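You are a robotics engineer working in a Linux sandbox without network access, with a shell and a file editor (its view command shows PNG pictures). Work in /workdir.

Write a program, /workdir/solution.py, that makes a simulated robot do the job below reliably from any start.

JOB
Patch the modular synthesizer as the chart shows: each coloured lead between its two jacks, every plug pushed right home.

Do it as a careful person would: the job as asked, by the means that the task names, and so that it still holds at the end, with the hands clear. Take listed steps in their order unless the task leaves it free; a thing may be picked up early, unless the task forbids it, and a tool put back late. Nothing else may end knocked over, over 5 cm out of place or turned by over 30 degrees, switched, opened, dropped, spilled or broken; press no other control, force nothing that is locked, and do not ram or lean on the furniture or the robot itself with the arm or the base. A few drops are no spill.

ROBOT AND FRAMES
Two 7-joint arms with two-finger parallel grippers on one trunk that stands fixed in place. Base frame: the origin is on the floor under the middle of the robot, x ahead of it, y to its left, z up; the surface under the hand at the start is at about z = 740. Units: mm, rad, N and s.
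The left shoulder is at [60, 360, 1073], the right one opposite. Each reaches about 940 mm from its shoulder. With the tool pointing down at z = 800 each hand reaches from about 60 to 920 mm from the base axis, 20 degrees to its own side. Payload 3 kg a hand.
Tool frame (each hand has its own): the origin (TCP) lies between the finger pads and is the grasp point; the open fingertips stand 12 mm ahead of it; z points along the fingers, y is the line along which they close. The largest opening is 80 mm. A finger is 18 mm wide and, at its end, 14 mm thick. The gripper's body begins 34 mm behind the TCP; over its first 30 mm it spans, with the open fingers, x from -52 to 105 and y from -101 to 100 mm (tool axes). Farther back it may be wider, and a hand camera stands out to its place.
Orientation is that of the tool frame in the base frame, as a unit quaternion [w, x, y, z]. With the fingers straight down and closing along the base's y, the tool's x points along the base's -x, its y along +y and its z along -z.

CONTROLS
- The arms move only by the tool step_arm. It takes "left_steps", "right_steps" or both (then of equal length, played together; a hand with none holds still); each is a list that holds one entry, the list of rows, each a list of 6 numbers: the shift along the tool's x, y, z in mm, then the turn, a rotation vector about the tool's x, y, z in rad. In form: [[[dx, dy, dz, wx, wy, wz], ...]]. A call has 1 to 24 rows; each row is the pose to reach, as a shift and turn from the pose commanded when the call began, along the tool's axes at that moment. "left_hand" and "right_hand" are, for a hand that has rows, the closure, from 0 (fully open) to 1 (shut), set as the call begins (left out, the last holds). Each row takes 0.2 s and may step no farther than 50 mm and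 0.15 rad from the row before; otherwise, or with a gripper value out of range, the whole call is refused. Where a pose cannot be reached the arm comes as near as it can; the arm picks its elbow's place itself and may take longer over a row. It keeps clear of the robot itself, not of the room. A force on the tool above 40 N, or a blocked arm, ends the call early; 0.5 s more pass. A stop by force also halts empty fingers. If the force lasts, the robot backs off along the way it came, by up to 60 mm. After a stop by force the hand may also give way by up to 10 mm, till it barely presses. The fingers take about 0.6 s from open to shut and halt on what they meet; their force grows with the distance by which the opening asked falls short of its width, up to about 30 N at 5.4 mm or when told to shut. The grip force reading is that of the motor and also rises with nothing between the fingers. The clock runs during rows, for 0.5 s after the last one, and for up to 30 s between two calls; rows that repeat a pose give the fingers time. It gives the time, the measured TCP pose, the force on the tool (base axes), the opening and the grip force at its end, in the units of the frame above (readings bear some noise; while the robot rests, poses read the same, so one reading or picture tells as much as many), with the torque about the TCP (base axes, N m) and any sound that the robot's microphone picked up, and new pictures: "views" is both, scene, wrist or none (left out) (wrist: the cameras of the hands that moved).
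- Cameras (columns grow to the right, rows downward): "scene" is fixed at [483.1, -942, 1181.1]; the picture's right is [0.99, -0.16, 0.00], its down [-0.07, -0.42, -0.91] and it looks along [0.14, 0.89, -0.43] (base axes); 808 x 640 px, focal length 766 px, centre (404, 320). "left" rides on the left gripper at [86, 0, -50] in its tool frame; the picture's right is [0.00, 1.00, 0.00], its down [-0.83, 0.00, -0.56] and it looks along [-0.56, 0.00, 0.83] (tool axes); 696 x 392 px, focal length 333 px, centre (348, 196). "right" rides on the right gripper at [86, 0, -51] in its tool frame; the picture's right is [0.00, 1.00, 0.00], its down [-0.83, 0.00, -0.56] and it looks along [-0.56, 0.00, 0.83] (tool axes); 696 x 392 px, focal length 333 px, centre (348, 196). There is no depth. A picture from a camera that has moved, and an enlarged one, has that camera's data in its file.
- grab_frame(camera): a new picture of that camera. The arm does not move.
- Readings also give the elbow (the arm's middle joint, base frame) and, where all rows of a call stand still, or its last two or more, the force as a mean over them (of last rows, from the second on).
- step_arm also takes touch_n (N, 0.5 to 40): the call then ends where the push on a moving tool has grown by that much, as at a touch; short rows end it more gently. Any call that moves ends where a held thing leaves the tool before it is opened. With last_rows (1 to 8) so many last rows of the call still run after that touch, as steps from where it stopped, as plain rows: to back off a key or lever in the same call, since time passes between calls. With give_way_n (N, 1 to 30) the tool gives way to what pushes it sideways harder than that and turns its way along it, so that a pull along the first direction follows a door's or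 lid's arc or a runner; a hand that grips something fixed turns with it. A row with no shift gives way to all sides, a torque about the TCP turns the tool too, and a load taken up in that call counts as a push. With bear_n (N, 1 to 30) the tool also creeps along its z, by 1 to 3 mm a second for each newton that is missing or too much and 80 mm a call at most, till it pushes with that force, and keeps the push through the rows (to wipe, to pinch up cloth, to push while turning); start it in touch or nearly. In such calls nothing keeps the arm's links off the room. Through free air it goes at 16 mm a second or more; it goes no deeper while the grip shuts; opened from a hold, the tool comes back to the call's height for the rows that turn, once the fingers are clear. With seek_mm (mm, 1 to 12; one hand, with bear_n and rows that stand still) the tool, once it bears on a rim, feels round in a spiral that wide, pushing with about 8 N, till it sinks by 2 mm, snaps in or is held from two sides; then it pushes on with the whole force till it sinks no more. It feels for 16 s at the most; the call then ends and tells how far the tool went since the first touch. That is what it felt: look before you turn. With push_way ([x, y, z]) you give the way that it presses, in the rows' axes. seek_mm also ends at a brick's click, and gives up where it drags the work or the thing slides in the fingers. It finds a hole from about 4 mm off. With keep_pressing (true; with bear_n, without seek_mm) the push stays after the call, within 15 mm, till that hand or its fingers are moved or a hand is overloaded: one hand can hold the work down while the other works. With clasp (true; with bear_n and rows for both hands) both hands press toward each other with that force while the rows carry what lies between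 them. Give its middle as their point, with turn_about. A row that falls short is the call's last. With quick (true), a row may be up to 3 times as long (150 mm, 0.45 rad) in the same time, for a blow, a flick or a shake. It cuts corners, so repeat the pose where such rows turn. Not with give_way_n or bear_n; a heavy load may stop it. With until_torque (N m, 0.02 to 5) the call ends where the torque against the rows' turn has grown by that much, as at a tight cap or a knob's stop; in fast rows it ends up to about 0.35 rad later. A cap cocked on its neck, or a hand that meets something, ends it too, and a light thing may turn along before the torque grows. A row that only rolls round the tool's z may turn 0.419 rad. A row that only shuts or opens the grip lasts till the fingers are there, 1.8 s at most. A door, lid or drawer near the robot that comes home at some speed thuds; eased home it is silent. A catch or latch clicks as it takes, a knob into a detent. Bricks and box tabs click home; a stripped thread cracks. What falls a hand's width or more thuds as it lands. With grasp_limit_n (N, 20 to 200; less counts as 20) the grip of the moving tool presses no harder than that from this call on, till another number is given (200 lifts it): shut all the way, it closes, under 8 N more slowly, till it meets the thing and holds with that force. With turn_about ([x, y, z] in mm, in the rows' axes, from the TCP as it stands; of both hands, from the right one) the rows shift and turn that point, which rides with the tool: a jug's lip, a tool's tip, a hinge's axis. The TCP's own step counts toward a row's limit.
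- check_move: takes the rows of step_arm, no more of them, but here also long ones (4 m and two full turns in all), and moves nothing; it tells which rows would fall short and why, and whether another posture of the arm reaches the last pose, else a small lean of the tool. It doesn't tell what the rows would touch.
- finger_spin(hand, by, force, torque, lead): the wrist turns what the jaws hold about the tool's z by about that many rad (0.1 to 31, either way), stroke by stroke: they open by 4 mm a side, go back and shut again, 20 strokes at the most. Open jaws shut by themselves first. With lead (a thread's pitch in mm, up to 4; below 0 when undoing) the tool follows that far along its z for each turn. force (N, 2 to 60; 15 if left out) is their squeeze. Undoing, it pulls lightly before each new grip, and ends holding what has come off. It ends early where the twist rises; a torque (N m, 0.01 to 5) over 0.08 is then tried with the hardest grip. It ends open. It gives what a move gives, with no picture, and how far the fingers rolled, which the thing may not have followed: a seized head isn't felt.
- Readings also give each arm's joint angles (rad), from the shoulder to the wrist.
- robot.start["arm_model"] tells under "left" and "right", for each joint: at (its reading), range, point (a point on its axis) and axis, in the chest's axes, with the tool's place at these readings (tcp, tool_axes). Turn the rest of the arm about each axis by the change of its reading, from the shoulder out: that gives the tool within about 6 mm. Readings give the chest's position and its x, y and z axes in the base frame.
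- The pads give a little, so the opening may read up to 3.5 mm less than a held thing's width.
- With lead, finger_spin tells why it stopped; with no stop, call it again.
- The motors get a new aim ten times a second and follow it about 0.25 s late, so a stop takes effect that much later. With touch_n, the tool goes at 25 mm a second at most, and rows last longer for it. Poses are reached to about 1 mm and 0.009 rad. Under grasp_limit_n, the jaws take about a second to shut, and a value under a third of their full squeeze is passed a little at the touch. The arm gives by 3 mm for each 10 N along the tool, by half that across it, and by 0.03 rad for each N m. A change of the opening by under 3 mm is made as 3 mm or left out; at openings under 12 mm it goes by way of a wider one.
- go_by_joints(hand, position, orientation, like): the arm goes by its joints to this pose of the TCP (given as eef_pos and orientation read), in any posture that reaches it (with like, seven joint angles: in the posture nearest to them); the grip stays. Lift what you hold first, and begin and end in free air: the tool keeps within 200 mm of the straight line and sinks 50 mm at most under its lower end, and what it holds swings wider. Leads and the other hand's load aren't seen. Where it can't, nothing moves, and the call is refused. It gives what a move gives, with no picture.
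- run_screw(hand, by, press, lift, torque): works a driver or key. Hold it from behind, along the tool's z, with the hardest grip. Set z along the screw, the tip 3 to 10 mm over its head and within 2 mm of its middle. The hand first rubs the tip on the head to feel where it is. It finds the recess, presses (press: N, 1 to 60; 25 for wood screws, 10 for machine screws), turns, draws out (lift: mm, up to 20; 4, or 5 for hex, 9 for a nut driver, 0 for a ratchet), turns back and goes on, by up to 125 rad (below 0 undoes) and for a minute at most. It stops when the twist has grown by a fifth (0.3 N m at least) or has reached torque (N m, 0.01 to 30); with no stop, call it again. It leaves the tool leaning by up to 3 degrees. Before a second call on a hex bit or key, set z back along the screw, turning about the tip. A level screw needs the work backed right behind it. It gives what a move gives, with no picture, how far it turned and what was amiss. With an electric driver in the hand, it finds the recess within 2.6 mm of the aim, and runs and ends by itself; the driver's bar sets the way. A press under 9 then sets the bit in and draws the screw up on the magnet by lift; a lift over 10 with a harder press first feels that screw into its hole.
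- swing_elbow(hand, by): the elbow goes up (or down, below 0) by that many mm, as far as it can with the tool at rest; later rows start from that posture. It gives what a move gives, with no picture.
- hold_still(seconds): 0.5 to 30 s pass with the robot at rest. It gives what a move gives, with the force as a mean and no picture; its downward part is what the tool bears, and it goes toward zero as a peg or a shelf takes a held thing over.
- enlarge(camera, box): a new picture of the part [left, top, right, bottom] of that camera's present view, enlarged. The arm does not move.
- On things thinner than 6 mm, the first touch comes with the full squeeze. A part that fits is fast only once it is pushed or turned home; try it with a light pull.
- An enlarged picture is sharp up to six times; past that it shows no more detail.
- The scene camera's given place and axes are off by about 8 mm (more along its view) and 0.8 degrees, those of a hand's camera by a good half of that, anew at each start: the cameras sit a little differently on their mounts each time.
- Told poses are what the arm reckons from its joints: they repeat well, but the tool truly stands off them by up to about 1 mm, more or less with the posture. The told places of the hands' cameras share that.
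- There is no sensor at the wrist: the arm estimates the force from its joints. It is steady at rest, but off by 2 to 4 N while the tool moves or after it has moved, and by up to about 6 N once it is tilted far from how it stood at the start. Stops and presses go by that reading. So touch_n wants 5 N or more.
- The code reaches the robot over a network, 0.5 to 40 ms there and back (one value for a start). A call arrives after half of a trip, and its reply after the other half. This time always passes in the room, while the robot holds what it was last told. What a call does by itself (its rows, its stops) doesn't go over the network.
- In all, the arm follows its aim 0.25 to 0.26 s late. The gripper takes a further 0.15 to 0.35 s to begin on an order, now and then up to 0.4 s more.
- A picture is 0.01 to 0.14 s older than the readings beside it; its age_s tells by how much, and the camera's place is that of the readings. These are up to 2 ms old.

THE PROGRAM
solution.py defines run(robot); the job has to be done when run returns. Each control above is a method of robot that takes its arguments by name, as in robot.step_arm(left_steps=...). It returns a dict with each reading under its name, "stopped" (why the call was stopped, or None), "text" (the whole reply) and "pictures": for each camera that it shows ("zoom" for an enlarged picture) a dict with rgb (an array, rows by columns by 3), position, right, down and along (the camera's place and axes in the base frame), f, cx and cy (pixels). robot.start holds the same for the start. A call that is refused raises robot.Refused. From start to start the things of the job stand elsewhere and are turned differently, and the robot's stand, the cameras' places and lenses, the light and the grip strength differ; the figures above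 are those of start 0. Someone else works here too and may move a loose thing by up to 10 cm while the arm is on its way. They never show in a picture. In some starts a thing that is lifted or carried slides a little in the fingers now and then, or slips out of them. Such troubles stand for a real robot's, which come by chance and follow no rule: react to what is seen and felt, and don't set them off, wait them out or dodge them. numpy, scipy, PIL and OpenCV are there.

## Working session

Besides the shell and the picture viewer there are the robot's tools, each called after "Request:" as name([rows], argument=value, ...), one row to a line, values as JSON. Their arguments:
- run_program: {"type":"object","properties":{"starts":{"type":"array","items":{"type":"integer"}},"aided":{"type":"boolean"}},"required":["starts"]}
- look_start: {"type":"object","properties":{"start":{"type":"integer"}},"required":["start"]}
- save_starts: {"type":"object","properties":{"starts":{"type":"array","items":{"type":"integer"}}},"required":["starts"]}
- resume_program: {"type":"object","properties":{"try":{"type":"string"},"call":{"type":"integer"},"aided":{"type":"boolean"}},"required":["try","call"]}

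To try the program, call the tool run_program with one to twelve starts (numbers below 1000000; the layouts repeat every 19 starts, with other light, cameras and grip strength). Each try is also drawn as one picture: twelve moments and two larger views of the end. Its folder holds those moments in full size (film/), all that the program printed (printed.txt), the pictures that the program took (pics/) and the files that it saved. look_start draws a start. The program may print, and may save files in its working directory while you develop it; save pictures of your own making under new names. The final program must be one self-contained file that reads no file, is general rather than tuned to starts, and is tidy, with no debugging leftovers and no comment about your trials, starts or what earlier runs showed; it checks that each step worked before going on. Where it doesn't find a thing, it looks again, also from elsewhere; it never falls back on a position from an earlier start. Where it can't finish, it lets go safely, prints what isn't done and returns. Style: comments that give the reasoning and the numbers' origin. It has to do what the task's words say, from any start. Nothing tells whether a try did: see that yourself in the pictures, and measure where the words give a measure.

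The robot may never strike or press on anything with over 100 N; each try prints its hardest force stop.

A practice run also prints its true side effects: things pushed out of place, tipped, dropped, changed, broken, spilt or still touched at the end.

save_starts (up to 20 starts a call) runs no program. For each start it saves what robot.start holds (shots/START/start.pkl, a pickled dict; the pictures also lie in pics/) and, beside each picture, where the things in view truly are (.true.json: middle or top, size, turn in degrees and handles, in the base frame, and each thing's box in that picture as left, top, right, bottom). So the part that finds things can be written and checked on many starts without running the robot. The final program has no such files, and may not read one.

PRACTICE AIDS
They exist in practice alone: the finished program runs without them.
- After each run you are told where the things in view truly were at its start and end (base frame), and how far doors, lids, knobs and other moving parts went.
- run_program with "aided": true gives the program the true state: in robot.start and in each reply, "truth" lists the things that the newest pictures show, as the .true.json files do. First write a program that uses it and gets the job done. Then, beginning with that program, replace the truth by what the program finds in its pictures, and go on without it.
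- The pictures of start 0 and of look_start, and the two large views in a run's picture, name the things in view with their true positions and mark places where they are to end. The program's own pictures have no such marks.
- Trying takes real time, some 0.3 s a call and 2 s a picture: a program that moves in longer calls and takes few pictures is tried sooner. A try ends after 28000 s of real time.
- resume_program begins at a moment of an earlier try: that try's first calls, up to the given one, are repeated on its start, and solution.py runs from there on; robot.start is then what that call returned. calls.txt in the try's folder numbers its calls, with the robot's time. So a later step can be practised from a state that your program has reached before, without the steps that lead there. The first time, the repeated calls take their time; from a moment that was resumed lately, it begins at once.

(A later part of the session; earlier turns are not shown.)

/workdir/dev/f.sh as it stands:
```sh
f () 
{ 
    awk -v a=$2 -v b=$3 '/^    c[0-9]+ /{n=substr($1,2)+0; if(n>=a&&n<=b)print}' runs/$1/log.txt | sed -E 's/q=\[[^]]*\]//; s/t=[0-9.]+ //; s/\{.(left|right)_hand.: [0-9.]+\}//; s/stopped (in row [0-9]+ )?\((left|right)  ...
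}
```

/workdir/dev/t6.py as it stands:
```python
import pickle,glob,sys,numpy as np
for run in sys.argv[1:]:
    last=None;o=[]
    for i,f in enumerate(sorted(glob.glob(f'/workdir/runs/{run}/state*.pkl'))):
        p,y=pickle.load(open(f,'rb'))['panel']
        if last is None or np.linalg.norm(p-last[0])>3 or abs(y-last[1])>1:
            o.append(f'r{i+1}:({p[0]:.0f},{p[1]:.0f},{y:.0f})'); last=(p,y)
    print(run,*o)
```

```bash
cd /workdir; sed -n 381,740p src/h_job.py
```

```text
        """Take what the hand holds to this place on the table, and let go of it there."""
        arms, table = self.arms, self.panel.table
        arms.go(hand, at_height(place, table + 65), axes, speed=130)
        arms.go(hand, at_height(place, table + 16), speed=25, touch_n=6)
        arms.grip(hand, 30)
        self.holder = None
        if arms.pose(hand)[0][2] > table + 25:
            # The plug stands between the fingers. Going straight up, they could hook its cord.
            place = place - [50, 0, 0]
            arms.go(hand, at_height(place, table + 45), speed=80, opening=60)
        arms.go(hand, at_height(place, table + 220))

    def lay_out(self, hand, colour):
        """Lay the lead across the free table in front of the case, its far plug toward a giver."""
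        front = self.panel.jacks[:, 0].min()
        lines = [np.linspace([front - ahead, -80 * SIDE[hand], 0], [front - ahead, 220 * SIDE[hand], 0], 16)
                 for ahead in (160, 130, 190, 220)]
        line = max(lines, key=lambda line: self.scene.room(colour, line))
        if SIDE[hand] * self.panel.jacks[list(self.chart[colour]), 1].sum() < 0:
            line = line[::-1]  # this hand will be the giver
        self.arms.unwind(hand, at_height(line[0], self.panel.table + HANG), upright(0))
        self.put_down(hand, line[-1], upright(0))

    def drag_out(self, colour, grasp):
        """Lay the loose plug of a lead whose other plug is in where a giver gets it."""
        laid = grasp.moved_to(self.landing(colour, self.anchor(colour), grasp), 0)
        self.arms.go(grasp.hand, grasp.place + 70 * UP, speed=100)
        self.put_down(grasp.hand, laid.place, laid.axes)

    # ------------------------------------------------------------------------ handing over

    def hand_over(self, giver, colour):
        """The other hand takes the plug from behind. Returns its pose in that hand."""
        arms, inserter, anchor = self.arms, OTHER[giver], self.anchor(colour)
        if anchor is None:
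            point = np.array([min(self.panel.origin[0] - 130, 540), 0.0, self.panel.table + HANG])
        else:
            # In front of the plug that is in, and near enough for the cord to stay slack.
            point = self.panel.origin + self.panel.axes @ [-115, JACK_XY[anchor, 1] + 40 * SIDE[giver], 140]
            point[1] = SIDE[giver] * min(SIDE[giver] * point[1], 100)
            arms.go(giver, arms.pose(giver)[0] + [15, 0, 130], speed=150)
        outward = SIDE[giver] * unit(np.cross(UP, point))  # square to the way from the trunk
        sine, cosine = np.sin(np.radians(OFFER_TILT)), np.cos(np.radians(OFFER_TILT))
        way, normal = outward * sine - UP * cosine, outward * cosine + UP * sine
        offer = np.stack([way, np.cross(way, normal), -normal], 1)
        take = np.stack([normal, np.cross(way, normal), way], 1) @ turn("y", TAKE_LEAN)
        meant = np.array([GIVER_COVER - 9, 0, FINGERTIP - BODY_RADIUS])  # the plug's front, in the giver
        arms.unwind(giver, point - offer @ meant, offer)
        offered = arms.pose(giver)
        expected = Plug(meant, [1, 0, 0]).carried_by(offered)

        # Two views with one orientation: what is left of the mount's error then nearly cancels.
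        views = []
        for side in (-100, 100):
            arms.go(inserter, expected.front + take @ [0, side * np.sign(take[0, 1]), -125], take, opening=32)
            views.append(arms.look(inserter, expected.middle, 90))

        def doubts(plug):  # the jaws centre the plug; it can only slide or swing between them
            seen = plug.seen_from(offered)
            return [*(seen.front - meant) / [8, 2.5, 4], *seen.way[1:] / [0.05, 0.25]]

        guesses = [Plug(meant + [slid, 0, 0], [1, 0, swung]).carried_by(offered)
                   for slid in (0, 5, -5) for swung in (0, 0.25)]
        plug = max((fit_plug(views, colour, guess, doubts, 5.0) for guess in guesses),
                   key=lambda plug: plug.match)
        cover = plug.seen_from(offered).front[0] + 9
        log("    offered", round(plug.match, 2), plug.seen_from(offered).front, plug.seen_from(offered).way * 57)
        if plug.match < 0.5 or cover > 14.5 or plug.way @ way < np.cos(np.radians(20)):
            raise Trouble(f"the {colour} plug does not sit right in the {giver} hand")

        # The pads then touch the body from 5 mm ahead of the TCP, 7 mm to either side.
        back = max(cover, GIVER_COVER) + FINGER_GAP + 7
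        place = plug.front - back * plug.way - 5 * take[:, 2]
        arms.go(inserter, place - 45 * way + 15 * normal)  # from above: the cord droops below
        arms.go(inserter, place - 8 * way + 3 * normal, speed=60)
        arms.go(inserter, place, speed=20, touch_n=8)
        held = plug.seen_from(arms.pose(inserter))
        width = arms.grip(inserter, 0)
        if not 8.5 < width < 12.0 or held.front[2] > 31:
            arms.grip(inserter, 32)
            arms.go(inserter, place - 100 * way)
            raise Trouble(f"the {inserter} hand did not get the {colour} plug")
        self.holder = inserter
        arms.grip(giver, 30)
        arms.go(giver, arms.pose(giver)[0] + 100 * normal + 50 * way, speed=120)
        self.park(giver)
        return Plug(held.front * [1, 0, 1], held.way * [1, 0, 1])

    # ------------------------------------------------------------------------ plugging in

    def trail(self, hand, colour, jack, held):
        """Bring the first plug over its jack so that the second lies down where a giver gets it."""
        arms, way = self.arms, self.landing(colour, jack).way
        wanted = -SIDE[hand] * 180 + wrap(heading(way) - 180)
        wanted += 25 * (self.whim(colour) - self.whim(colour))
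        axes = self.insertion_axes(hand, jack, wanted, held.way)
        if axes is None:
            raise Trouble(f"the {hand} hand can't reach the {colour} jack")
        # The cord keeps its bends. Set down farther out than it reaches, the second plug is dragged
        # the last bit, which draws them out. The table's near edge is at x = 340 at the most.
        for ahead in range(330, 190, -10):
            start = at_height(self.panel.jacks[jack] + ahead * way, self.panel.table + HANG)
            if start[0] > 345 and start[1] < arms.wall - 170 and arms.spare_reach(hand, start, axes) > 0:
                break
        arms.go(hand, start, axes, speed=150)
        arms.go(hand, start - 60 * UP - 10 * way, speed=100)
        arms.go(hand, start - 170 * UP - 120 * way, speed=110)
        return axes

    def see_held(self, view, colour, held):
        """The plug's pose in the hand. The jaws centre it; it can only slide or swing between them."""
        def doubts(plug):
            seen = plug.seen_from(view.tool)
            shift = seen.middle - held.middle
            slid = shift @ held.way
            return [slid / 4, *(shift - slid * held.way) / 0.7, *(seen.way - held.way) / 0.05]

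        guesses = [Plug(held.front + slid * held.way, held.way) for slid in (0, 4, -4)]
        plug = max((fit_plug([view], colour, guess.carried_by(view.tool), doubts) for guess in guesses),
                   key=lambda plug: plug.match)
        if plug.match < 0.4 and self.arms.opening(view.hand) < 8:
            raise Trouble(f"the {colour} plug is no longer in the hand")
        return plug.seen_from(view.tool) if plug.match > 0.4 else held

    def see_jack(self, view, jack):
        """The jack's place by its own ring, else by the rings round it, else by the panel's fit."""
        jacks = self.panel.jacks
        sighted = {index: pixel for index, pixel in zip(*sight_jacks(view, self.panel))
                   if index not in self.seated}
        offsets = {index: view.on_plane(pixel, self.panel.z) - jacks[index] for index, pixel in sighted.items()}
        return jacks[jack] + offsets.get(jack, np.median(list(offsets.values()) or [0.0], axis=0))

    def insert(self, hand, colour, jack, held, axes):
        arms = self.arms
        arms.go(hand, self.panel.jacks[jack] + 70 * UP - axes @ held.tip, axes, speed=110)  # over the plugs
        panel, self.panel = self.panel, track_panel([arms.look(hand)], self.panel, self.plan)
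        target, snaps = self.panel.jacks[jack], arms.count("snap")
        if self.panel is not panel:
            arms.go(hand, target + 70 * UP - axes @ held.tip, speed=80)
        for attempt in range(4):
            arms.go(hand, target + 16 * UP - axes @ held.tip, axes, speed=80)
            view = arms.look(hand, target + 15 * UP, 130)
            held, target = self.see_held(view, colour, held), self.see_jack(view, jack)
            now = arms.pose(hand)[1]
            arms.go(hand, target + 3 * UP - now @ held.tip, speed=40)
            arms.call("step_arm", **{hand + "_steps": [[[0.0] * 6] * 4]}, bear_n=12,
                      seek_mm=4 + attempt, push_way=(-UP @ now).tolist())
            view = arms.look(hand, target + 10 * UP, 80)
            held = self.see_held(view, colour, held)
            miss = held.carried_by(view.tool).tip - target
            log("    insert", colour, jack, "snap", arms.count("snap") > snaps, "proud", round(miss[2] + PIN, 2), "off", miss, "match", round(held.match, 2))
            if -PIN - 4 < miss[2] < -2.5 and np.linalg.norm(miss[:2]) < 4:
                break
        else:
            arms.go(hand, arms.pose(hand)[0] + 70 * UP, speed=80)
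            raise Trouble(f"the {colour} plug did not go into its jack")
        proud = miss[2] + PIN
        arms.press(hand, HOME_FORCE if arms.count("snap") > snaps else 24, proud + 3, arms.force(hand))
        arms.grip(hand, 19)
        self.holder = None
        self.seated.add(jack)
        self.relaid = 0
        log("NOTE pressed", arms.count("snap") > snaps)
        if arms.count("snap") == snaps:
            self.doubt = True
            self.press_home(hand, target, min(proud, 5))
        self.rise(hand, self.panel.z + 195)

    def press_home(self, hand, jack_place, proud):
        """Push on a standing plug's shoulder with the fingers shut round its sleeve: that can't slide."""
        arms = self.arms
        axes = upright(heading(-arms.pose(hand)[1][:, 0]))
        arms.go(hand, jack_place + (max(proud, 0) + BODY + FINGERTIP + 1.5) * UP, axes, speed=60, opening=19)
        unloaded = arms.force(hand)
        arms.grip(hand, 0)
        arms.press(hand, 30, proud + 6, unloaded)
        arms.grip(hand, 19)
        log("NOTE home", arms.heard[-1:])

    def reach_over(self, jack):
        """Bring the nearer hand over a plug that is in, fingers open. Returns it and its axes."""
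        arms, target = self.arms, self.panel.jacks[jack]
        hand = "left" if target[1] > 0 else "right"
        axes = self.insertion_axes(hand, jack, -SIDE[hand] * 180, turn("y", -TAKE_LEAN)[:, 2])
        if axes is None:
            raise Trouble("no hand reaches the jack")
        self.park(OTHER[hand])
        arms.go(hand, target + [-30, 0, 170], axes, opening=22)
        arms.go(hand, target + 75 * UP - 5 * axes[:, 2], speed=100)
        return hand, axes

    def unplug(self, colour, jack):
        """Pull a lead's one plug out again and lift the lead. Returns the hand and the plug in it."""
        arms, target = self.arms, self.panel.jacks[jack]
        hand, axes = self.reach_over(jack)
        place = target + (GIVER_COVER + FINGER_GAP + 7) * UP - 5 * axes[:, 2]
        arms.go(hand, place, speed=25, touch_n=10)
        held = Plug(target, -UP).seen_from(arms.pose(hand))
        if not 8.5 < arms.grip(hand, 0) < 12.5:
            self.doubt = True
            raise Trouble(f"the {colour} plug could not be gripped in its jack")
        self.holder = hand
        self.seated.discard(jack)
        arms.go(hand, place + 30 * UP, speed=30)
        self.lift(hand)
        return hand, held

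    def check_plugs(self):
        """Look at the plugs that are in: from behind, where no cord hangs, then from the front.

        One that is out is to be done again, one that stands proud is pressed home.
        """
        unsure = {jack: colour for colour, pair in self.chart.items() for jack in pair if jack in self.seated}
        proud, places, shown = {}, {}, dict.fromkeys(unsure, 0.0)
        for pose in (((50, 150, 130), 180, 5), ((-50, 150, 130), 0, 0), ((20, 200, 130), 110, 5)):
            for view in self.look_from(*pose, self.panel) if unsure else ():
                for jack in [jack for jack in unsure if SIDE[view.hand] * JACK_XY[jack, 1] > -30]:
                    colour, place = unsure[jack], self.see_jack(view, jack)
                    close = self.arms.look(view.hand, place + 15 * UP, 90)
                    plug = fit_standing(close, colour, place)
                    axis = place + np.arange(4.0, BODY)[:, None] * UP
                    shown[jack] = max(shown[jack], close.sample(close.mask(colour), axis).mean())
                    log("    check", jack, colour, round(plug.match, 2), plug.front - place, round(shown[jack], 2))
                    if plug.match > 0.6:
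                        proud[jack], places[jack] = plug.front[2] - self.panel.z, place
                        del unsure[jack]
        out = {jack for jack in unsure if shown[jack] < 0.4}
        self.seated -= out
        self.doubt = False
        loose = [jack for jack in proud if proud[jack] > 2.0]
        for jack in loose:
            hand = self.reach_over(jack)[0]
            self.press_home(hand, places[jack], proud[jack])
            self.rise(hand, self.panel.z + 195)
        self.checked = not out and not loose

    # ------------------------------------------------------------------------ the whole

    def advance(self, colours):
        """One round: plug one plug in, or lay one lead where that will be possible."""
        begun = [colour for colour in colours if self.anchor(colour) is not None]
        colours = begun[:1] or colours
        self.survey(colours)
        colour, grasp, jack = self.choose(colours)
        self.colour, anchor = colour, self.anchor(colour)
        self.tries[colour] += 1
        log("ROUND", colour, "anchor", anchor, "jack", jack, grasp and (grasp.hand, grasp.point, round(heading(grasp.way)), grasp.skew, bool(grasp.plug)), "pinned", self.pinned(colour))
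        if grasp is None and anchor is None:
            raise Trouble(f"the {colour} lead lies nowhere that a hand can take it")
        if grasp is None:
            # The loose plug is out of reach: begin the lead again, every other time from scratch.
            jack, anchor = anchor, None
            hand, held = self.unplug(colour, jack)
            self.unplugged[colour] += 1
            if self.unplugged[colour] % 2 == 0:
                return self.lay_out(hand, colour)
        else:
            grasp = self.pick(colour, grasp)
            if jack is None:
                self.relaid += 1
                return self.lay_out(grasp.hand, colour) if anchor is None else self.drag_out(colour, grasp)
            hand, held = OTHER[grasp.hand], self.hand_over(grasp.hand, colour)
        if anchor is None:
            axes = self.trail(hand, colour, jack, held)
        else:
            axes = self.insertion_axes(hand, jack, self.cord_heading(hand, jack, anchor), held.way)
            if axes is None:
                raise Trouble(f"the {hand} hand can't reach the {colour} jack")
        self.insert(hand, colour, jack, held, axes)

    def withdraw(self, hand):
        """Put down what the hand holds, or just open it, and get it up and out of the way."""
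        arms = self.arms
        place, axes = arms.pose(hand)
        if hand == self.holder and arms.opening(hand) > 0.7:
            anchor = self.anchor(self.colour)
            if anchor is None:
                self.lift(hand)
                self.lay_out(hand, self.colour)
            elif hand == self.grasp.hand:  # back the way it came, which untwists the cord
                if place[2] > self.grasp.place[2] + 130:
                    arms.unwind(hand, self.grasp.place + 130 * UP, self.grasp.axes)
                self.put_down(hand, self.grasp.place, self.grasp.axes)
            else:
                arms.go(hand, at_height(place, max(place[2], self.panel.z + 110)), speed=80)
                ahead = -self.panel.axes[:, 0]
                arms.unwind(hand, self.panel.jacks[anchor] + 140 * ahead + 110 * UP, upright(0))
                self.put_down(hand, self.panel.jacks[anchor] + 205 * ahead, upright(0))
        elif place[2] < 1130:
            if arms.opening(hand) > 0.7:
                arms.grip(hand, max(arms.opening(hand), 20))
            back = place - 50 * axes[:, 2]
            with contextlib.suppress(Trouble):  # at the end of its reach it falls short
                arms.go(hand, back, speed=80)
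            arms.go(hand, arms.within_reach(hand, at_height(back, max(place[2] + 30, 1000))))
        self.park(hand)

    def recover(self):
        """Free both hands and park them: the empty one first, as it may be in the other's way."""
        for hand in sorted(HANDS, key=lambda hand: hand == self.holder):
            for _ in range(3):
                try:
                    self.withdraw(hand)
                    break
                except (Trouble, self.arms.robot.Refused) as trouble:
                    log("TROUBLE in recovery", trouble)
                    self.holder = None if hand == self.holder else self.holder
        self.holder = None

    def left_to_do(self):
        return [colour for colour in self.chart if self.open_jacks(colour)]

    def attempt(self, step, *arguments):
        """Do a step and return True, or else say what went wrong and free the hands."""
        try:
            step(*arguments)
            return True
        except (Trouble, self.arms.robot.Refused) as trouble:
            log("TROUBLE", trouble)
            snap("trouble")
            print(f"Trying anew, as {trouble}.")
            self.recover()
            return False

    def patch(self):
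        """Work through the leads, and stop once a look at all plugs finds nothing to put right."""
        for _ in range(ROUNDS):
            colours = [colour for colour in self.left_to_do() if self.tries[colour] < TRIES_PER_LEAD]
            pops = self.arms.count("pop")
            if self.doubt or (not colours and not self.checked):
                self.attempt(self.check_plugs)
            elif not colours:
                return
            else:
                self.checked = False
                if self.attempt(self.advance, colours):
                    self.missed.clear()
            self.doubt |= self.arms.count("pop") > pops

    def run(self):
        for step in (self.find_panel, self.find_chart):
            if not any(self.attempt(step) for _ in range(3)):
                print("Not done: no lead is patched.")
                return
        log("PANEL", self.panel.origin, self.panel.yaw, {h: (m[:3], np.degrees(m[3:])) for h, m in self.arms.mount.items()})
        self.patch()
        self.recover()
        log("WALL", self.arms.wall)
        if self.left_to_do():
            print(f"Not done: the {' and the '.join(self.left_to_do())} lead.")
        else:
            print("All leads are patched." if self.checked else "Not done: a plug may stand proud.")


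def run(robot):
    Job(robot).run()
```

```bash
cd /workdir; python3 dev/t6.py 020_start11 020_start4 020_start19; ALL=1 python3 dev/sum.py 020_start11 020_start4
```

```text
020_start11 r1:(682,-71,-3) r3:(623,-20,-24) r4:(527,30,-46) r5:(586,125,-66)
020_start4 r1:(684,0,-2)
020_start19 r1:(607,-1,1) r3:(601,-6,3) r6:(595,-4,2) r11:(570,-21,10)
#### 020_start11
r1 c24 green a- j1 R 563 -308 746 -167 0 plug PIN !! l:F40 N (readings are from after stop)
r2 c61 green a- j6 L 526 64 746 118 0 plug PIN !! r:F40 N (readings are from after stop)
r3 c102 green a- j6 L 388 225 746 132 0 plug PIN !! right hand fell short of its goal
r4 c155 blue a- j15 L 564 338 746 -168 0 plug  !! right hand fell short of its goal
r5 c203 red a- j5 R 474 -368 746 -167 0 plug  !! l:blk-fore !! rec l:blk
r6 c254 purple a- j- L 771 301 742 102 0 cord  {refused} {refused} !! left hand fell short of its goal {refused} {refused} !! rec left hand fell short of its goal
r7 c295 red a- j10 L 639 365 746 76 0 plug  !! red lead is not where it was
r8 c320 red a- j10 L 589 334 746 175 0 plug  !! red plug does not sit right in left hand !! rec left hand fell short of its goal
r9 c362 yellow a- j2 R 516 257 746 -180 0 plug  [in F 4.1] ok
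r10 c423 yellow a2 j- L 674 303 746 91 0 plug 
r11 c446 yellow a2 j- L 692 348 746 86 0 plug 
r12 c465 yellow a2 j- L 725 357 746 75 0 plug 
r13 c484 yellow a2 j- L 661 333 746 95 0 plug 
r14 c503 yellow a2 j- -  [in F 5.92] ok
r15 c546 yellow a2 j- L 591 253 746 132 0 plug 
r16 c565 yellow a2 j- L 723 358 746 75 0 plug 
r17 c584 yellow a2 j- L 692 349 746 85 0 plug 
r18 c603 yellow a2 j- L 635 312 747 102 0 plug 
r19 c622 yellow a2 j- -  !! l:blk-fore !! rec l:blk-fore
r20 c643 yellow a- j2 R 312 185 746 97 -15 plug  [in F 4.16] ok
r21 c707 red a- j- -  !! red lead lies nowhere that a hand can take it
r22 c727 red a- j- -  !! red lead lies nowhere that a hand can take it
r23 c746 red a- j- -  !! red lead lies nowhere that a hand can take it
r24 c765 red a- j- -  !! red lead lies nowhere that a hand can take it
END seated [2] real 6045 s
#### 020_start4
r1 c25 purple a- j11 L 455 173 746 147 0 plug  [in F 2.22] ok
r2 c76 purple a11 j8 L 492 -92 746 -157 0 plug  [in F 5.66] ok
r3 c125 blue a- j15 L 606 421 745 159 0 plug  !! l:F40 N (readings are from after stop)
r4 c145 blue a- j15 L 632 458 745 157 0 plug  [in F 3.47] ok
r5 c199 blue a15 j12 L 499 -85 746 131 0 plug  [in F 5.31] ok
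r6 c248 red a- j5 R 472 -363 745 -173 0 plug  [in F 4.31] {pressed False} {home ['heard: snap']}
r7 c321 red a5 j10 L 491 9 745 -144 0 plug  {refused} [in F 4.0] ok
r8 c374 orange a- j7 R 531 -236 745 -177 0 plug  [in F 4.47] ok
r9 c426 orange a7 j13 L 525 55 745 136 0 plug  [in T -0.0] ok
r10 c473 green a- j1 R 609 -271 746 -160 0 plug  [in F 3.41] ok
r11 c527 green a1 j6 L 495 187 746 153 0 plug  [in F 2.07] ok
r12 c577 yellow a- j- L 706 330 745 -141 0 plug 
r13 c598 yellow a- j2 R 486 221 746 171 0 plug  [in F 3.86] {pressed False} {home ['heard: snap']}
r14 c678 yellow a2 j- -  !! yellow plug is no longer in hand (chk 5 m0.0 z0. s0.0) (chk 7 m0.0 z0. s0.0) (chk 1 m0.0 z0. s0.0) (chk 6 m0.0 z0. s0.0) (chk 8 m0.0 z0. s0.0) (chk 10 m0.0 z0. s0.0) (chk 7 m0.0 z0. s0.0) (chk 13 m0.0 z0. s0.0) (chk 12 m0.0 z0. s0.0) (chk 15 m0.0 z0. s0.0) (chk 8 m0.12 z11.1 s0.64) (chk 11 m0.0 z0. s0.0) (chk 5 m0.0 z0. s0.0) (chk 7 m0.0 z0. s0.0) (chk 1 m0.0 z0. s0.0) (chk 6 m0.0 z0. s0.0) (chk 8 m0.04 z-0.2 s0.64) (chk 10 m0.0 z0. s0.0) (chk 7 m0.0 z0. s0.0) (chk 13 m0.0 z0. s0.0) (chk 12 m0.0 z0. s0.0) (chk 15 m0.0 z0. s0.0) (chk 8 m0.0 z0. s0.64) (chk 11 m0.0 z0. s0.0) (chk 5 m0.0 z0. s0.0) (chk 7 m0.0 z0. s0.0) (chk 1 m0.0 z0. s0.0) (chk 6 m0.0 z0. s0.0) (chk 8 m0.0 z0. s0.64) (chk 10 m0.0 z0. s0.0) (chk 7 m0.0 z0. s0.0) (chk 13 m0.0 z0. s0.0) (chk 12 m0.0 z0. s0.0) (chk 15 m0.0 z0. s0.0) (chk 8 m0.0 z0. s0.64) (chk 11 m0.0 z0. s0.0)
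r15 c755 purple a8 j- -  !! purple plug could not be gripped in its jack (chk 8 m0.21 z-1.1 s1.0) (chk 8 m0.11 z5.9 s1.0) (chk 8 m0.28 z6. s1.0) (chk 8 m0.21 z0.4 s1.0) (chk 8 m0.0 z0. s1.0) (chk 8 m0.0 z0. s1.0)
r16 c794 purple a8 j- -  !! purple plug could not be gripped in its jack (chk 8 m0.07 z-3. s1.0) (chk 8 m0.14 z9.1 s1.0) (chk 8 m0.21 z6.7 s1.0) (chk 8 m0.21 z2.9 s1.0) (chk 8 m0.0 z0. s1.0) (chk 8 m0.0 z0. s1.0)
r17 c833 purple a8 j- -  !! purple plug could not be gripped in its jack (chk 8 m0.2 z-0.7 s1.0) (chk 8 m0.2 z13.2 s1.0) (chk 8 m0.26 z5.5 s1.0) (chk 8 m0.16 z4.3 s1.0) (chk 8 m0.0 z0. s1.0) (chk 8 m0.0 z0. s1.0)
r18 c872 purple a8 j- -  !! purple plug could not be gripped in its jack (chk 8 m0.22 z-0.8 s1.0) (chk 8 m0.16 z-5.3 s1.0) (chk 8 m0.33 z6.9 s1.0) (chk 8 m0.18 z6.7 s1.0) (chk 8 m0.0 z0. s1.0) (chk 8 m0.0 z0. s1.0)
r19 c911 purple a8 j- -  !! purple plug could not be gripped in its jack (chk 8 m0.05 z-1.1 s1.0) (chk 8 m0.18 z-4.6 s1.0) (chk 8 m0.28 z6.6 s1.0) (chk 8 m0.12 z2.3 s1.0) (chk 8 m0.0 z0. s1.0) (chk 8 m0.0 z0. s1.0)
r20 c950 purple a8 j- -  !! purple plug could not be gripped in its jack (chk 8 m0.21 z-0.2 s1.0) (chk 8 m0.18 z14.6 s1.0) (chk 8 m0.29 z6.1 s1.0) (chk 8 m0.14 z4.9 s1.0) (chk 8 m0.0 z0. s1.0) (chk 8 m0.0 z0. s1.0)
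r21 c989 purple a8 j- -  !! purple plug could not be gripped in its jack (chk 8 m0.2 z-0.1 s1.0) (chk 8 m0.18 z-5.3 s1.0) (chk 8 m0.31 z6.2 s1.0) (chk 8 m0.14 z6.8 s1.0) (chk 8 m0.0 z0. s1.0) (chk 8 m0.0 z0. s1.0)
r22 c1028 purple a8 j- -  !! purple plug could not be gripped in its jack (chk 8 m0.05 z-0.8 s1.0) (chk 8 m0.18 z-5. s1.0) (chk 8 m0.29 z5.1 s1.0) (chk 8 m0.14 z6.1 s1.0) (chk 8 m0.0 z0. s1.0) (chk 8 m0.0 z0. s1.0)
r23 c1067 purple a8 j- -  !! purple plug could not be gripped in its jack (chk 8 m0.16 z-0.9 s1.0) (chk 8 m0.2 z15.6 s1.0) (chk 8 m0.26 z4.1 s1.0) (chk 8 m0.11 z5.2 s1.0) (chk 8 m0.0 z0. s1.0) (chk 8 m0.0 z0. s1.0)
r24 c1106 purple a8 j- -  !! purple plug could not be gripped in its jack (chk 8 m0.04 z-2.8 s1.0) (chk 8 m0.2 z16.2 s1.0) (chk 8 m0.26 z5.8 s1.0) (chk 8 m0.12 z5.5 s1.0) (chk 8 m0.0 z0. s1.0) (chk 8 m0.0 z0. s1.0)
END seated [8] real 3858 s
```

```bash
cd /workdir; . dev/f.sh; f 020_start11 24 155
```

```text
 c25 look_from L p=[ 631.2 260.4 1050.9] F=[ 0. -4.4 1.1] op=0.0 ey=350 {'left_hand': 1.0, 'right_hand': 1.0} 
 c25 look_from R p=[ 631.5 -259.7 1050.5] F=[ 1.5 -0.8 -1.3] op=0.0 ey=-375 {'left_hand': 1.0, 'right_hand': 1.0} 
 c28 unwind L p=[ 429.6 372.1 1149.9] F=[ 1.4 -1.5 0.8] op=0.0 ey=313 {'hand': 'left'} 
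 c29 pick R p=[ 563.6 -307.7 942.9] F=[1.1 0.1 1.4] op=0.0 ey=-362 
 c30 aim R p=[ 571.3 -341.2 822.6] F=[ 2.4 0.6 -0.5] op=19.9 ey=-409 
 c32 aim R p=[ 555.7 -274.4 822.9] F=[ 1.4 -1.6 -0.2] op=19.9 ey=-383 
 c34 straddle R p=[ 563.3 -308.7 797.6] F=[ 1.8 0.2 -0.4] op=19.9 ey=-398 
 c35 straddle R p=[ 563.4 -308.3 767.3] F=[ 0.7 -0.9 0.9] op=19.9 ey=-398 
 c36 touch_down R p=[ 563.3 -308.4 755.3] F=[ 0.3 -0.8 0.9] op=19.9 ey=-398 {'touch_n': 6} 
 c37 touch_down R p=[ 562.6 -308.2 752.5] F=[ 0.5 -0.9 2.9] op=20.1 ey=-397 {'touch_n': 6} 
 c38 pick R p=[ 562.6 -308.2 752.5] F=[ 0.5 -1.4 3.6] op=10.3 ey=-397 
 c39 hold_case L p=[725.2 7.4 960.5] F=[ 1.3 -0.4 1. ] op=0.0 ey=270 
 c40 hold_case L p=[750.8 -7.1 813. ] F=[ 1.5 -0.2 1.5] op=0.0 ey=244 
 c41 touch_down L p=[750.1 -6.8 806.8] F=[ 1.2 -0.1 1.1] op=0.0 ey=243 {'touch_n': 6} 
 c42 touch_down L p=[750.1 -6.7 803.9] F=[1.6 0.3 1.5] op=0.0 ey=243 {'touch_n': 6} 
 c43 press L p=[750.5 -6.1 803.2] F=[-0.7 1.4 6. ] op=0.0 ey=244 
 c44 press L p=[750.5 -6.1 803.1] F=[-3.4 2.9 11.2] op=0.0 ey=244 
 c45 press L p=[750.5 -6.1 803.1] F=[-1.1 1.8 12. ] op=0.0 ey=244 
 c46 press L p=[750.5 -6.1 803.1] F=[ 0.7 0.8 14.1] op=0.0 ey=244 
 c47 press L p=[750.5 -6.1 803.1] F=[-0.1 1.2 15.6] op=0.0 ey=244 
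 c48 draw_out R p=[ 562.1 -308.2 752.5] F=[-2.4 0.2 7.2] op=10.3 ey=-397 the force on the tool passed its limit at 40 N 
 c50 relax L p=[753. -6.6 812.6] F=[1. 0. 0.8] op=0.0 ey=243 
 c51 withdraw L p=[750.1 -6.4 853. ] F=[ 2.2 -0.8 0.3] op=0.0 ey=248 
 c52 withdraw L p=[ 715.1 13.4 1004.6] F=[ 1.6 -0.8 0.5] op=0.0 ey=277 
 c53 unwind L p=[ 429.9 372.8 1150. ] F=[ 1. -0.7 0.1] op=0.0 ey=312 {'hand': 'left'} 
 c54 lift R p=[ 562.1 -308. 1087. ] F=[ 1.4 -0.2 -5.5] op=10.3 ey=-332 
 c55 unwind R p=[ 512.6 -219.6 1086.2] F=[ 3.6 -1. -6.7] op=10.3 ey=-339 {'hand': 'right'} 
 c56 put_down R p=[513.2 77.7 803.7] F=[ 0.7 -5.9 -0.5] op=10.6 ey=-222 
 c57 put_down R p=[513.6 79.2 787.1] F=[ 1.2 -5.4 3.7] op=10.8 ey=-216 {'touch_n': 6} TOUCH
 c58 put_down R p=[513.3 79.5 787.1] F=[ 1.9 -1.5 0.2] op=29.8 ey=-216 
 c59 put_down R p=[462.3 80.9 784.8] F=[ 2.2 -0.2 0. ] op=59.9 ey=-215 
 c60 put_down R p=[461.7 80.3 961. ] F=[ 2.2 -0.5 -0.4] op=59.9 ey=-262 
 c61 unwind R p=[ 430.1 -470.4 1150.2] F=[0.5 0. 0.7] op=59.9 ey=-312 {'hand': 'right'} 
 c62 look_from L p=[ 631.1 260.2 1049.7] F=[ 0.6 -2.8 0.8] op=0.0 ey=364 {'left_hand': 1.0, 'right_hand': 1.0} 
 c62 look_from R p=[ 631. -258.7 1050.3] F=[ 1.2 1.2 -1.2] op=0.0 ey=-370 {'left_hand': 1.0, 'right_hand': 1.0} 
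 c65 look_from L p=[ 621.1 260.3 1050.3] F=[ 1. -1.3 1.7] op=0.0 ey=352 {'left_hand': 1.0, 'right_hand': 1.0} 
 c65 look_from R p=[ 620.5 -260.1 1050.1] F=[ 1.5 -1.3 -0.7] op=0.0 ey=-353 {'left_hand': 1.0, 'right_hand': 1.0} 
 c68 unwind R p=[ 430.3 -470.1 1150. ] F=[ 1.5 -0.4 -1.3] op=0.0 ey=-304 {'hand': 'right'} 
 c69 pick L p=[526.7 64.7 942.5] F=[1.5 0. 0.3] op=0.0 ey=318 
 c70 aim L p=[495.1 48.2 822.4] F=[1.5 0.3 2.8] op=19.9 ey=304 
 c72 aim L p=[558.3 82. 822.7] F=[ 0.8 -0.1 1.4] op=19.9 ey=321 
 c74 straddle L p=[525.5 66.7 797.9] F=[1.9 0.3 0.8] op=19.9 ey=307 
 c75 straddle L p=[525. 67.5 768.2] F=[ 1.1 -1.4 1.5] op=19.9 ey=300 
 c76 touch_down L p=[525.6 66.7 755. ] F=[ 1.7 -0.1 0.5] op=19.9 ey=296 {'touch_n': 6} 
 c77 touch_down L p=[525.8 67. 751.4] F=[ 1.7 -1.1 2.5] op=19.9 ey=295 {'touch_n': 6} TOUCH
 c78 pick L p=[525.8 67. 751.4] F=[ 1.6 -1.2 1.5] op=10.3 ey=295 
 c79 hold_case R p=[ 624.6 -171.3 955.2] F=[ 1.5 -1.1 0.1] op=0.0 ey=-362 
 c80 hold_case R p=[ 624.9 -171.3 812.4] F=[ 0.8 -1.3 1.2] op=0.0 ey=-365 
 c81 touch_down R p=[ 624.9 -171.4 812.1] F=[ 1.1 -1. 0.3] op=0.0 ey=-365 {'touch_n': 6} TOUCH
 c82 press R p=[ 625.1 -171.5 812. ] F=[-0.8 -1.8 7. ] op=0.0 ey=-364 
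 c83 press R p=[ 625.5 -171.7 811.3] F=[-0.1 -3. 12.3] op=0.0 ey=-364 
 c84 press R p=[ 626. -172.1 810.9] F=[-0.4 -3.1 14.4] op=0.0 ey=-364 
 c85 press R p=[ 626.4 -172.5 810.7] F=[ 0.6 -3.3 16.9] op=0.0 ey=-364 
 c86 draw_out L p=[525.5 67.5 765.8] F=[ 1.5 -0.1 0.5] op=10.3 ey=299 
 c87 draw_out L p=[474.5 158.7 766.2] F=[1.6 0.2 1.9] op=10.3 ey=331 the force on the tool passed its limit at 40 N (the
 c89 relax R p=[ 626.6 -172.1 816.3] F=[ 1.5 -0.3 -0.9] op=0.0 ey=-365 
 c90 withdraw R p=[ 624.8 -171.7 858.2] F=[ 0.5 0.1 -0.2] op=0.0 ey=-365 
 c91 withdraw R p=[ 623.8 -171.3 1000.1] F=[1.4 0. 0.2] op=0.0 ey=-354 
 c92 unwind R p=[ 430.2 -469.8 1149.8] F=[ 0.9 -0.4 -0.1] op=0.0 ey=-312 {'hand': 'right'} 
 c93 lift L p=[ 474. 157.5 1085.7] F=[-0.6 -1.2 -7.1] op=10.4 ey=305 
 c94 lift L p=[ 445.5 159.3 1086. ] F=[ 1.4 -0.6 -6.1] op=10.4 ey=303 
 c95 unwind L p=[ 385.1 -80.5 1086. ] F=[ 1.7 -0.7 0.5] op=10.4 ey=296 {'hand': 'left'} 
 c96 put_down L p=[384. 220.3 805.3] F=[ 0.3 -0.6 2.1] op=10.4 ey=313 
 c97 put_down L p=[385.2 221.1 786.5] F=[0.8 0.8 5.3] op=10.4 ey=304 {'touch_n': 6} TOUCH
 c98 put_down L p=[384.3 220.5 785.4] F=[ 2.2 -0.5 1.9] op=30.6 ey=303 
 c99 put_down L p=[335. 219.6 786.7] F=[1.8 0.4 2. ] op=60.4 ey=302 
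 c100 put_down L p=[335.2 220.9 960.4] F=[ 1.8 -0.2 0.8] op=60.4 ey=412 
 c101 put_down L p=[335.2 220.9 960.2] F=[ 1.5 -0.1 0.7] op=60.4 ey=412 {'hand': 'left', 'by': 150} 
 c102 unwind L p=[ 429.8 372. 1150.2] F=[ 1.7 -1.4 0.9] op=60.4 ey=312 {'hand': 'left'} 
 c103 look_from L p=[ 571.8 259.9 1049.3] F=[ 0.3 -3.3 1. ] op=0.0 ey=365 {'left_hand': 1.0, 'right_hand': 1.0} 
 c103 look_from R p=[ 571.4 -260.1 1050.2] F=[ 1.8 1.6 -0.3] op=0.0 ey=-370 {'left_hand': 1.0, 'right_hand': 1.0} 
 c106 unwind R p=[ 430.3 -469.9 1150.3] F=[ 0.5 -0.8 0.2] op=0.0 ey=-314 {'hand': 'right'} 
 c107 pick L p=[389.1 225.9 942.5] F=[ 1.9 -0.7 0.6] op=0.0 ey=315 
 c108 aim L p=[362.1 201.5 823.1] F=[1.7 0.6 2.5] op=19.9 ey=325 
 c110 aim L p=[414.4 248.9 823.2] F=[ 1.3 -0.1 0.4] op=19.9 ey=347 
 c112 straddle L p=[387.6 226.9 797.8] F=[ 2.3 -0.5 1.8] op=19.9 ey=344 
 c113 straddle L p=[388.2 225.7 767.9] F=[ 0.6 -0.1 1.1] op=19.9 ey=339 
 c114 touch_down L p=[387.8 226.1 754.7] F=[1. 0.6 1.6] op=19.9 ey=332 {'touch_n': 6} 
 c115 touch_down L p=[388.2 226.3 752.1] F=[1.1 0.5 1.6] op=19.9 ey=330 {'touch_n': 6} 
 c116 pick L p=[388.2 226.3 752.1] F=[1.1 0.4 1.6] op=10.4 ey=330 
 c117 hold_case R p=[570.3 -16.9 954.2] F=[ 0.3 -0.5 -1.1] op=0.0 ey=-322 
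 c118 hold_case R p=[571.9 -16.1 813. ] F=[ 0.8 0.6 -0.3] op=0.0 ey=-306 
 c119 touch_down R p=[571.5 -17.3 807.7] F=[1.5 0.3 0. ] op=0.0 ey=-306 {'touch_n': 6} 
 c120 touch_down R p=[571.6 -17.4 804.5] F=[ 0.6 -0.3 2.4] op=0.0 ey=-305 {'touch_n': 6} 
 c121 press R p=[571.6 -17.4 804.4] F=[-2.6 -3.1 11.6] op=0.0 ey=-305 
 c122 press R p=[571.6 -17.4 804.4] F=[-1.4 -1.3 12.9] op=0.0 ey=-305 
 c123 press R p=[571.6 -17.4 804.4] F=[-1.3 -0.1 16.6] op=0.0 ey=-305 
 c124 draw_out L p=[388.3 226. 765.8] F=[ 1. -0.1 0.6] op=10.4 ey=339 
 c125 draw_out L p=[349.7 401.9 767. ] F=[ 2. -0.8 0.4] op=10.4 ey=406 
 c126 draw_out L p=[349.8 401.9 767.1] F=[ 2.1 -0.7 0.3] op=10.4 ey=406 {'hand': 'left', 'by': 150} 
 c127 lift L p=[ 420.1 402.8 1085.6] F=[ 2.3 -0.9 0.2] op=10.4 ey=260 
 c128 relax R p=[571.6 -17.4 804.5] F=[ 0.5 -0.3 2.8] op=0.0 ey=-305 
 c129 withdraw R p=[572. -17.4 853. ] F=[1.3 0.5 0.6] op=0.0 ey=-311 
 c130 withdraw R p=[ 571.3 -18.3 1000.3] F=[1.5 0.3 0.2] op=0.0 ey=-321 
 c131 unwind R p=[ 429.9 -469.6 1149.8] F=[ 1.1 -1.8 -0.5] op=0.0 ey=-312 {'hand': 'right'} 
 c132 lift L p=[ 291.2 403. 1086.1] F=[ 1.7 -0.1 0.5] op=10.4 ey=217 
 c133 unwind L p=[ 396.7 5. 1089.5] F=[ 0.4 -1.1 -1.3] op=10.4 ey=357 {'hand': 'left'} 
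 c134 hand_over R p=[ 296.9 -96.2 1166.2] F=[-0.2 0.6 -2.8] op=31.9 ey=-232 
 c136 hand_over R p=[ 495.7 -95.7 1165.4] F=[-0.3 1.3 -2.2] op=31.9 ey=-246 
 c138 hand_over R p=[ 397.7 -35.7 1147.6] F=[ 0.1 0.7 -4.2] op=31.9 ey=-219 
 c139 hand_over R p=[ 395.7 -19.9 1111.6] F=[-1.3 -0.2 -3.7] op=31.9 ey=-214 
 c140 hand_over R p=[ 396.8 -17.4 1104.9] F=[-1.8 -0.2 -3.2] op=31.9 ey=-214 {'touch_n': 8} 
 c141 hand_over R p=[ 396.5 -17.1 1104.3] F=[-3.6 -0.6 -3.4] op=10.6 ey=-214 
 c142 hand_over L p=[ 397.1 5.4 1089.7] F=[-0.3 -1.6 -0.4] op=30.4 ey=358 
 c143 hand_over L p=[ 396.8 114. 1115.9] F=[-0.5 -1.8 -1.1] op=30.4 ey=387 
 c144 unwind L p=[ 429.5 372.1 1150.6] F=[ 2.1 -0.5 0.9] op=30.4 ey=313 {'hand': 'left'} 
 c145 trail R p=[ 403. 140.6 1095. ] F=[ 1. -0.2 -1.8] op=10.6 ey=-154 
 c146 trail R p=[ 407. 221.1 1090.4] F=[ 1.7 -0.3 -0.6] op=10.6 ey=-113 
 c148 lift R p=[ 419.9 80.2 1085.4] F=[ 0.7 0.6 -0.8] op=10.6 ey=-168 
 c149 lift R p=[ 290.9 79.8 1086.1] F=[ 1.6 -1.2 0.5] op=10.6 ey=-216 
 c150 unwind R p=[ 230.8 -220.3 1085. ] F=[ 1.2 -0.6 0.1] op=10.6 ey=-438 {'hand': 'right'} 
 c151 put_down R p=[231.3 80.6 806.8] F=[ 1.5 -1.3 -0.7] op=10.6 ey=-234 
 c152 put_down R p=[231.6 80.2 757.3] F=[ 1.2 -0.2 -1.9] op=10.6 ey=-204 {'touch_n': 6} 
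 c153 put_down R p=[231.6 80.1 757.2] F=[ 1.1 -0.4 -1.7] op=29.6 ey=-204 
 c154 put_down R p=[230.9 80.7 961.1] F=[ 3.1 0. -0.9] op=29.6 ey=-288 ['heard: thud, thud'] 
 c155 unwind R p=[ 429.7 -470.3 1149.6] F=[ 2.5 -1. -1.9] op=29.6 ey=-314 {'hand': 'right'} 
```

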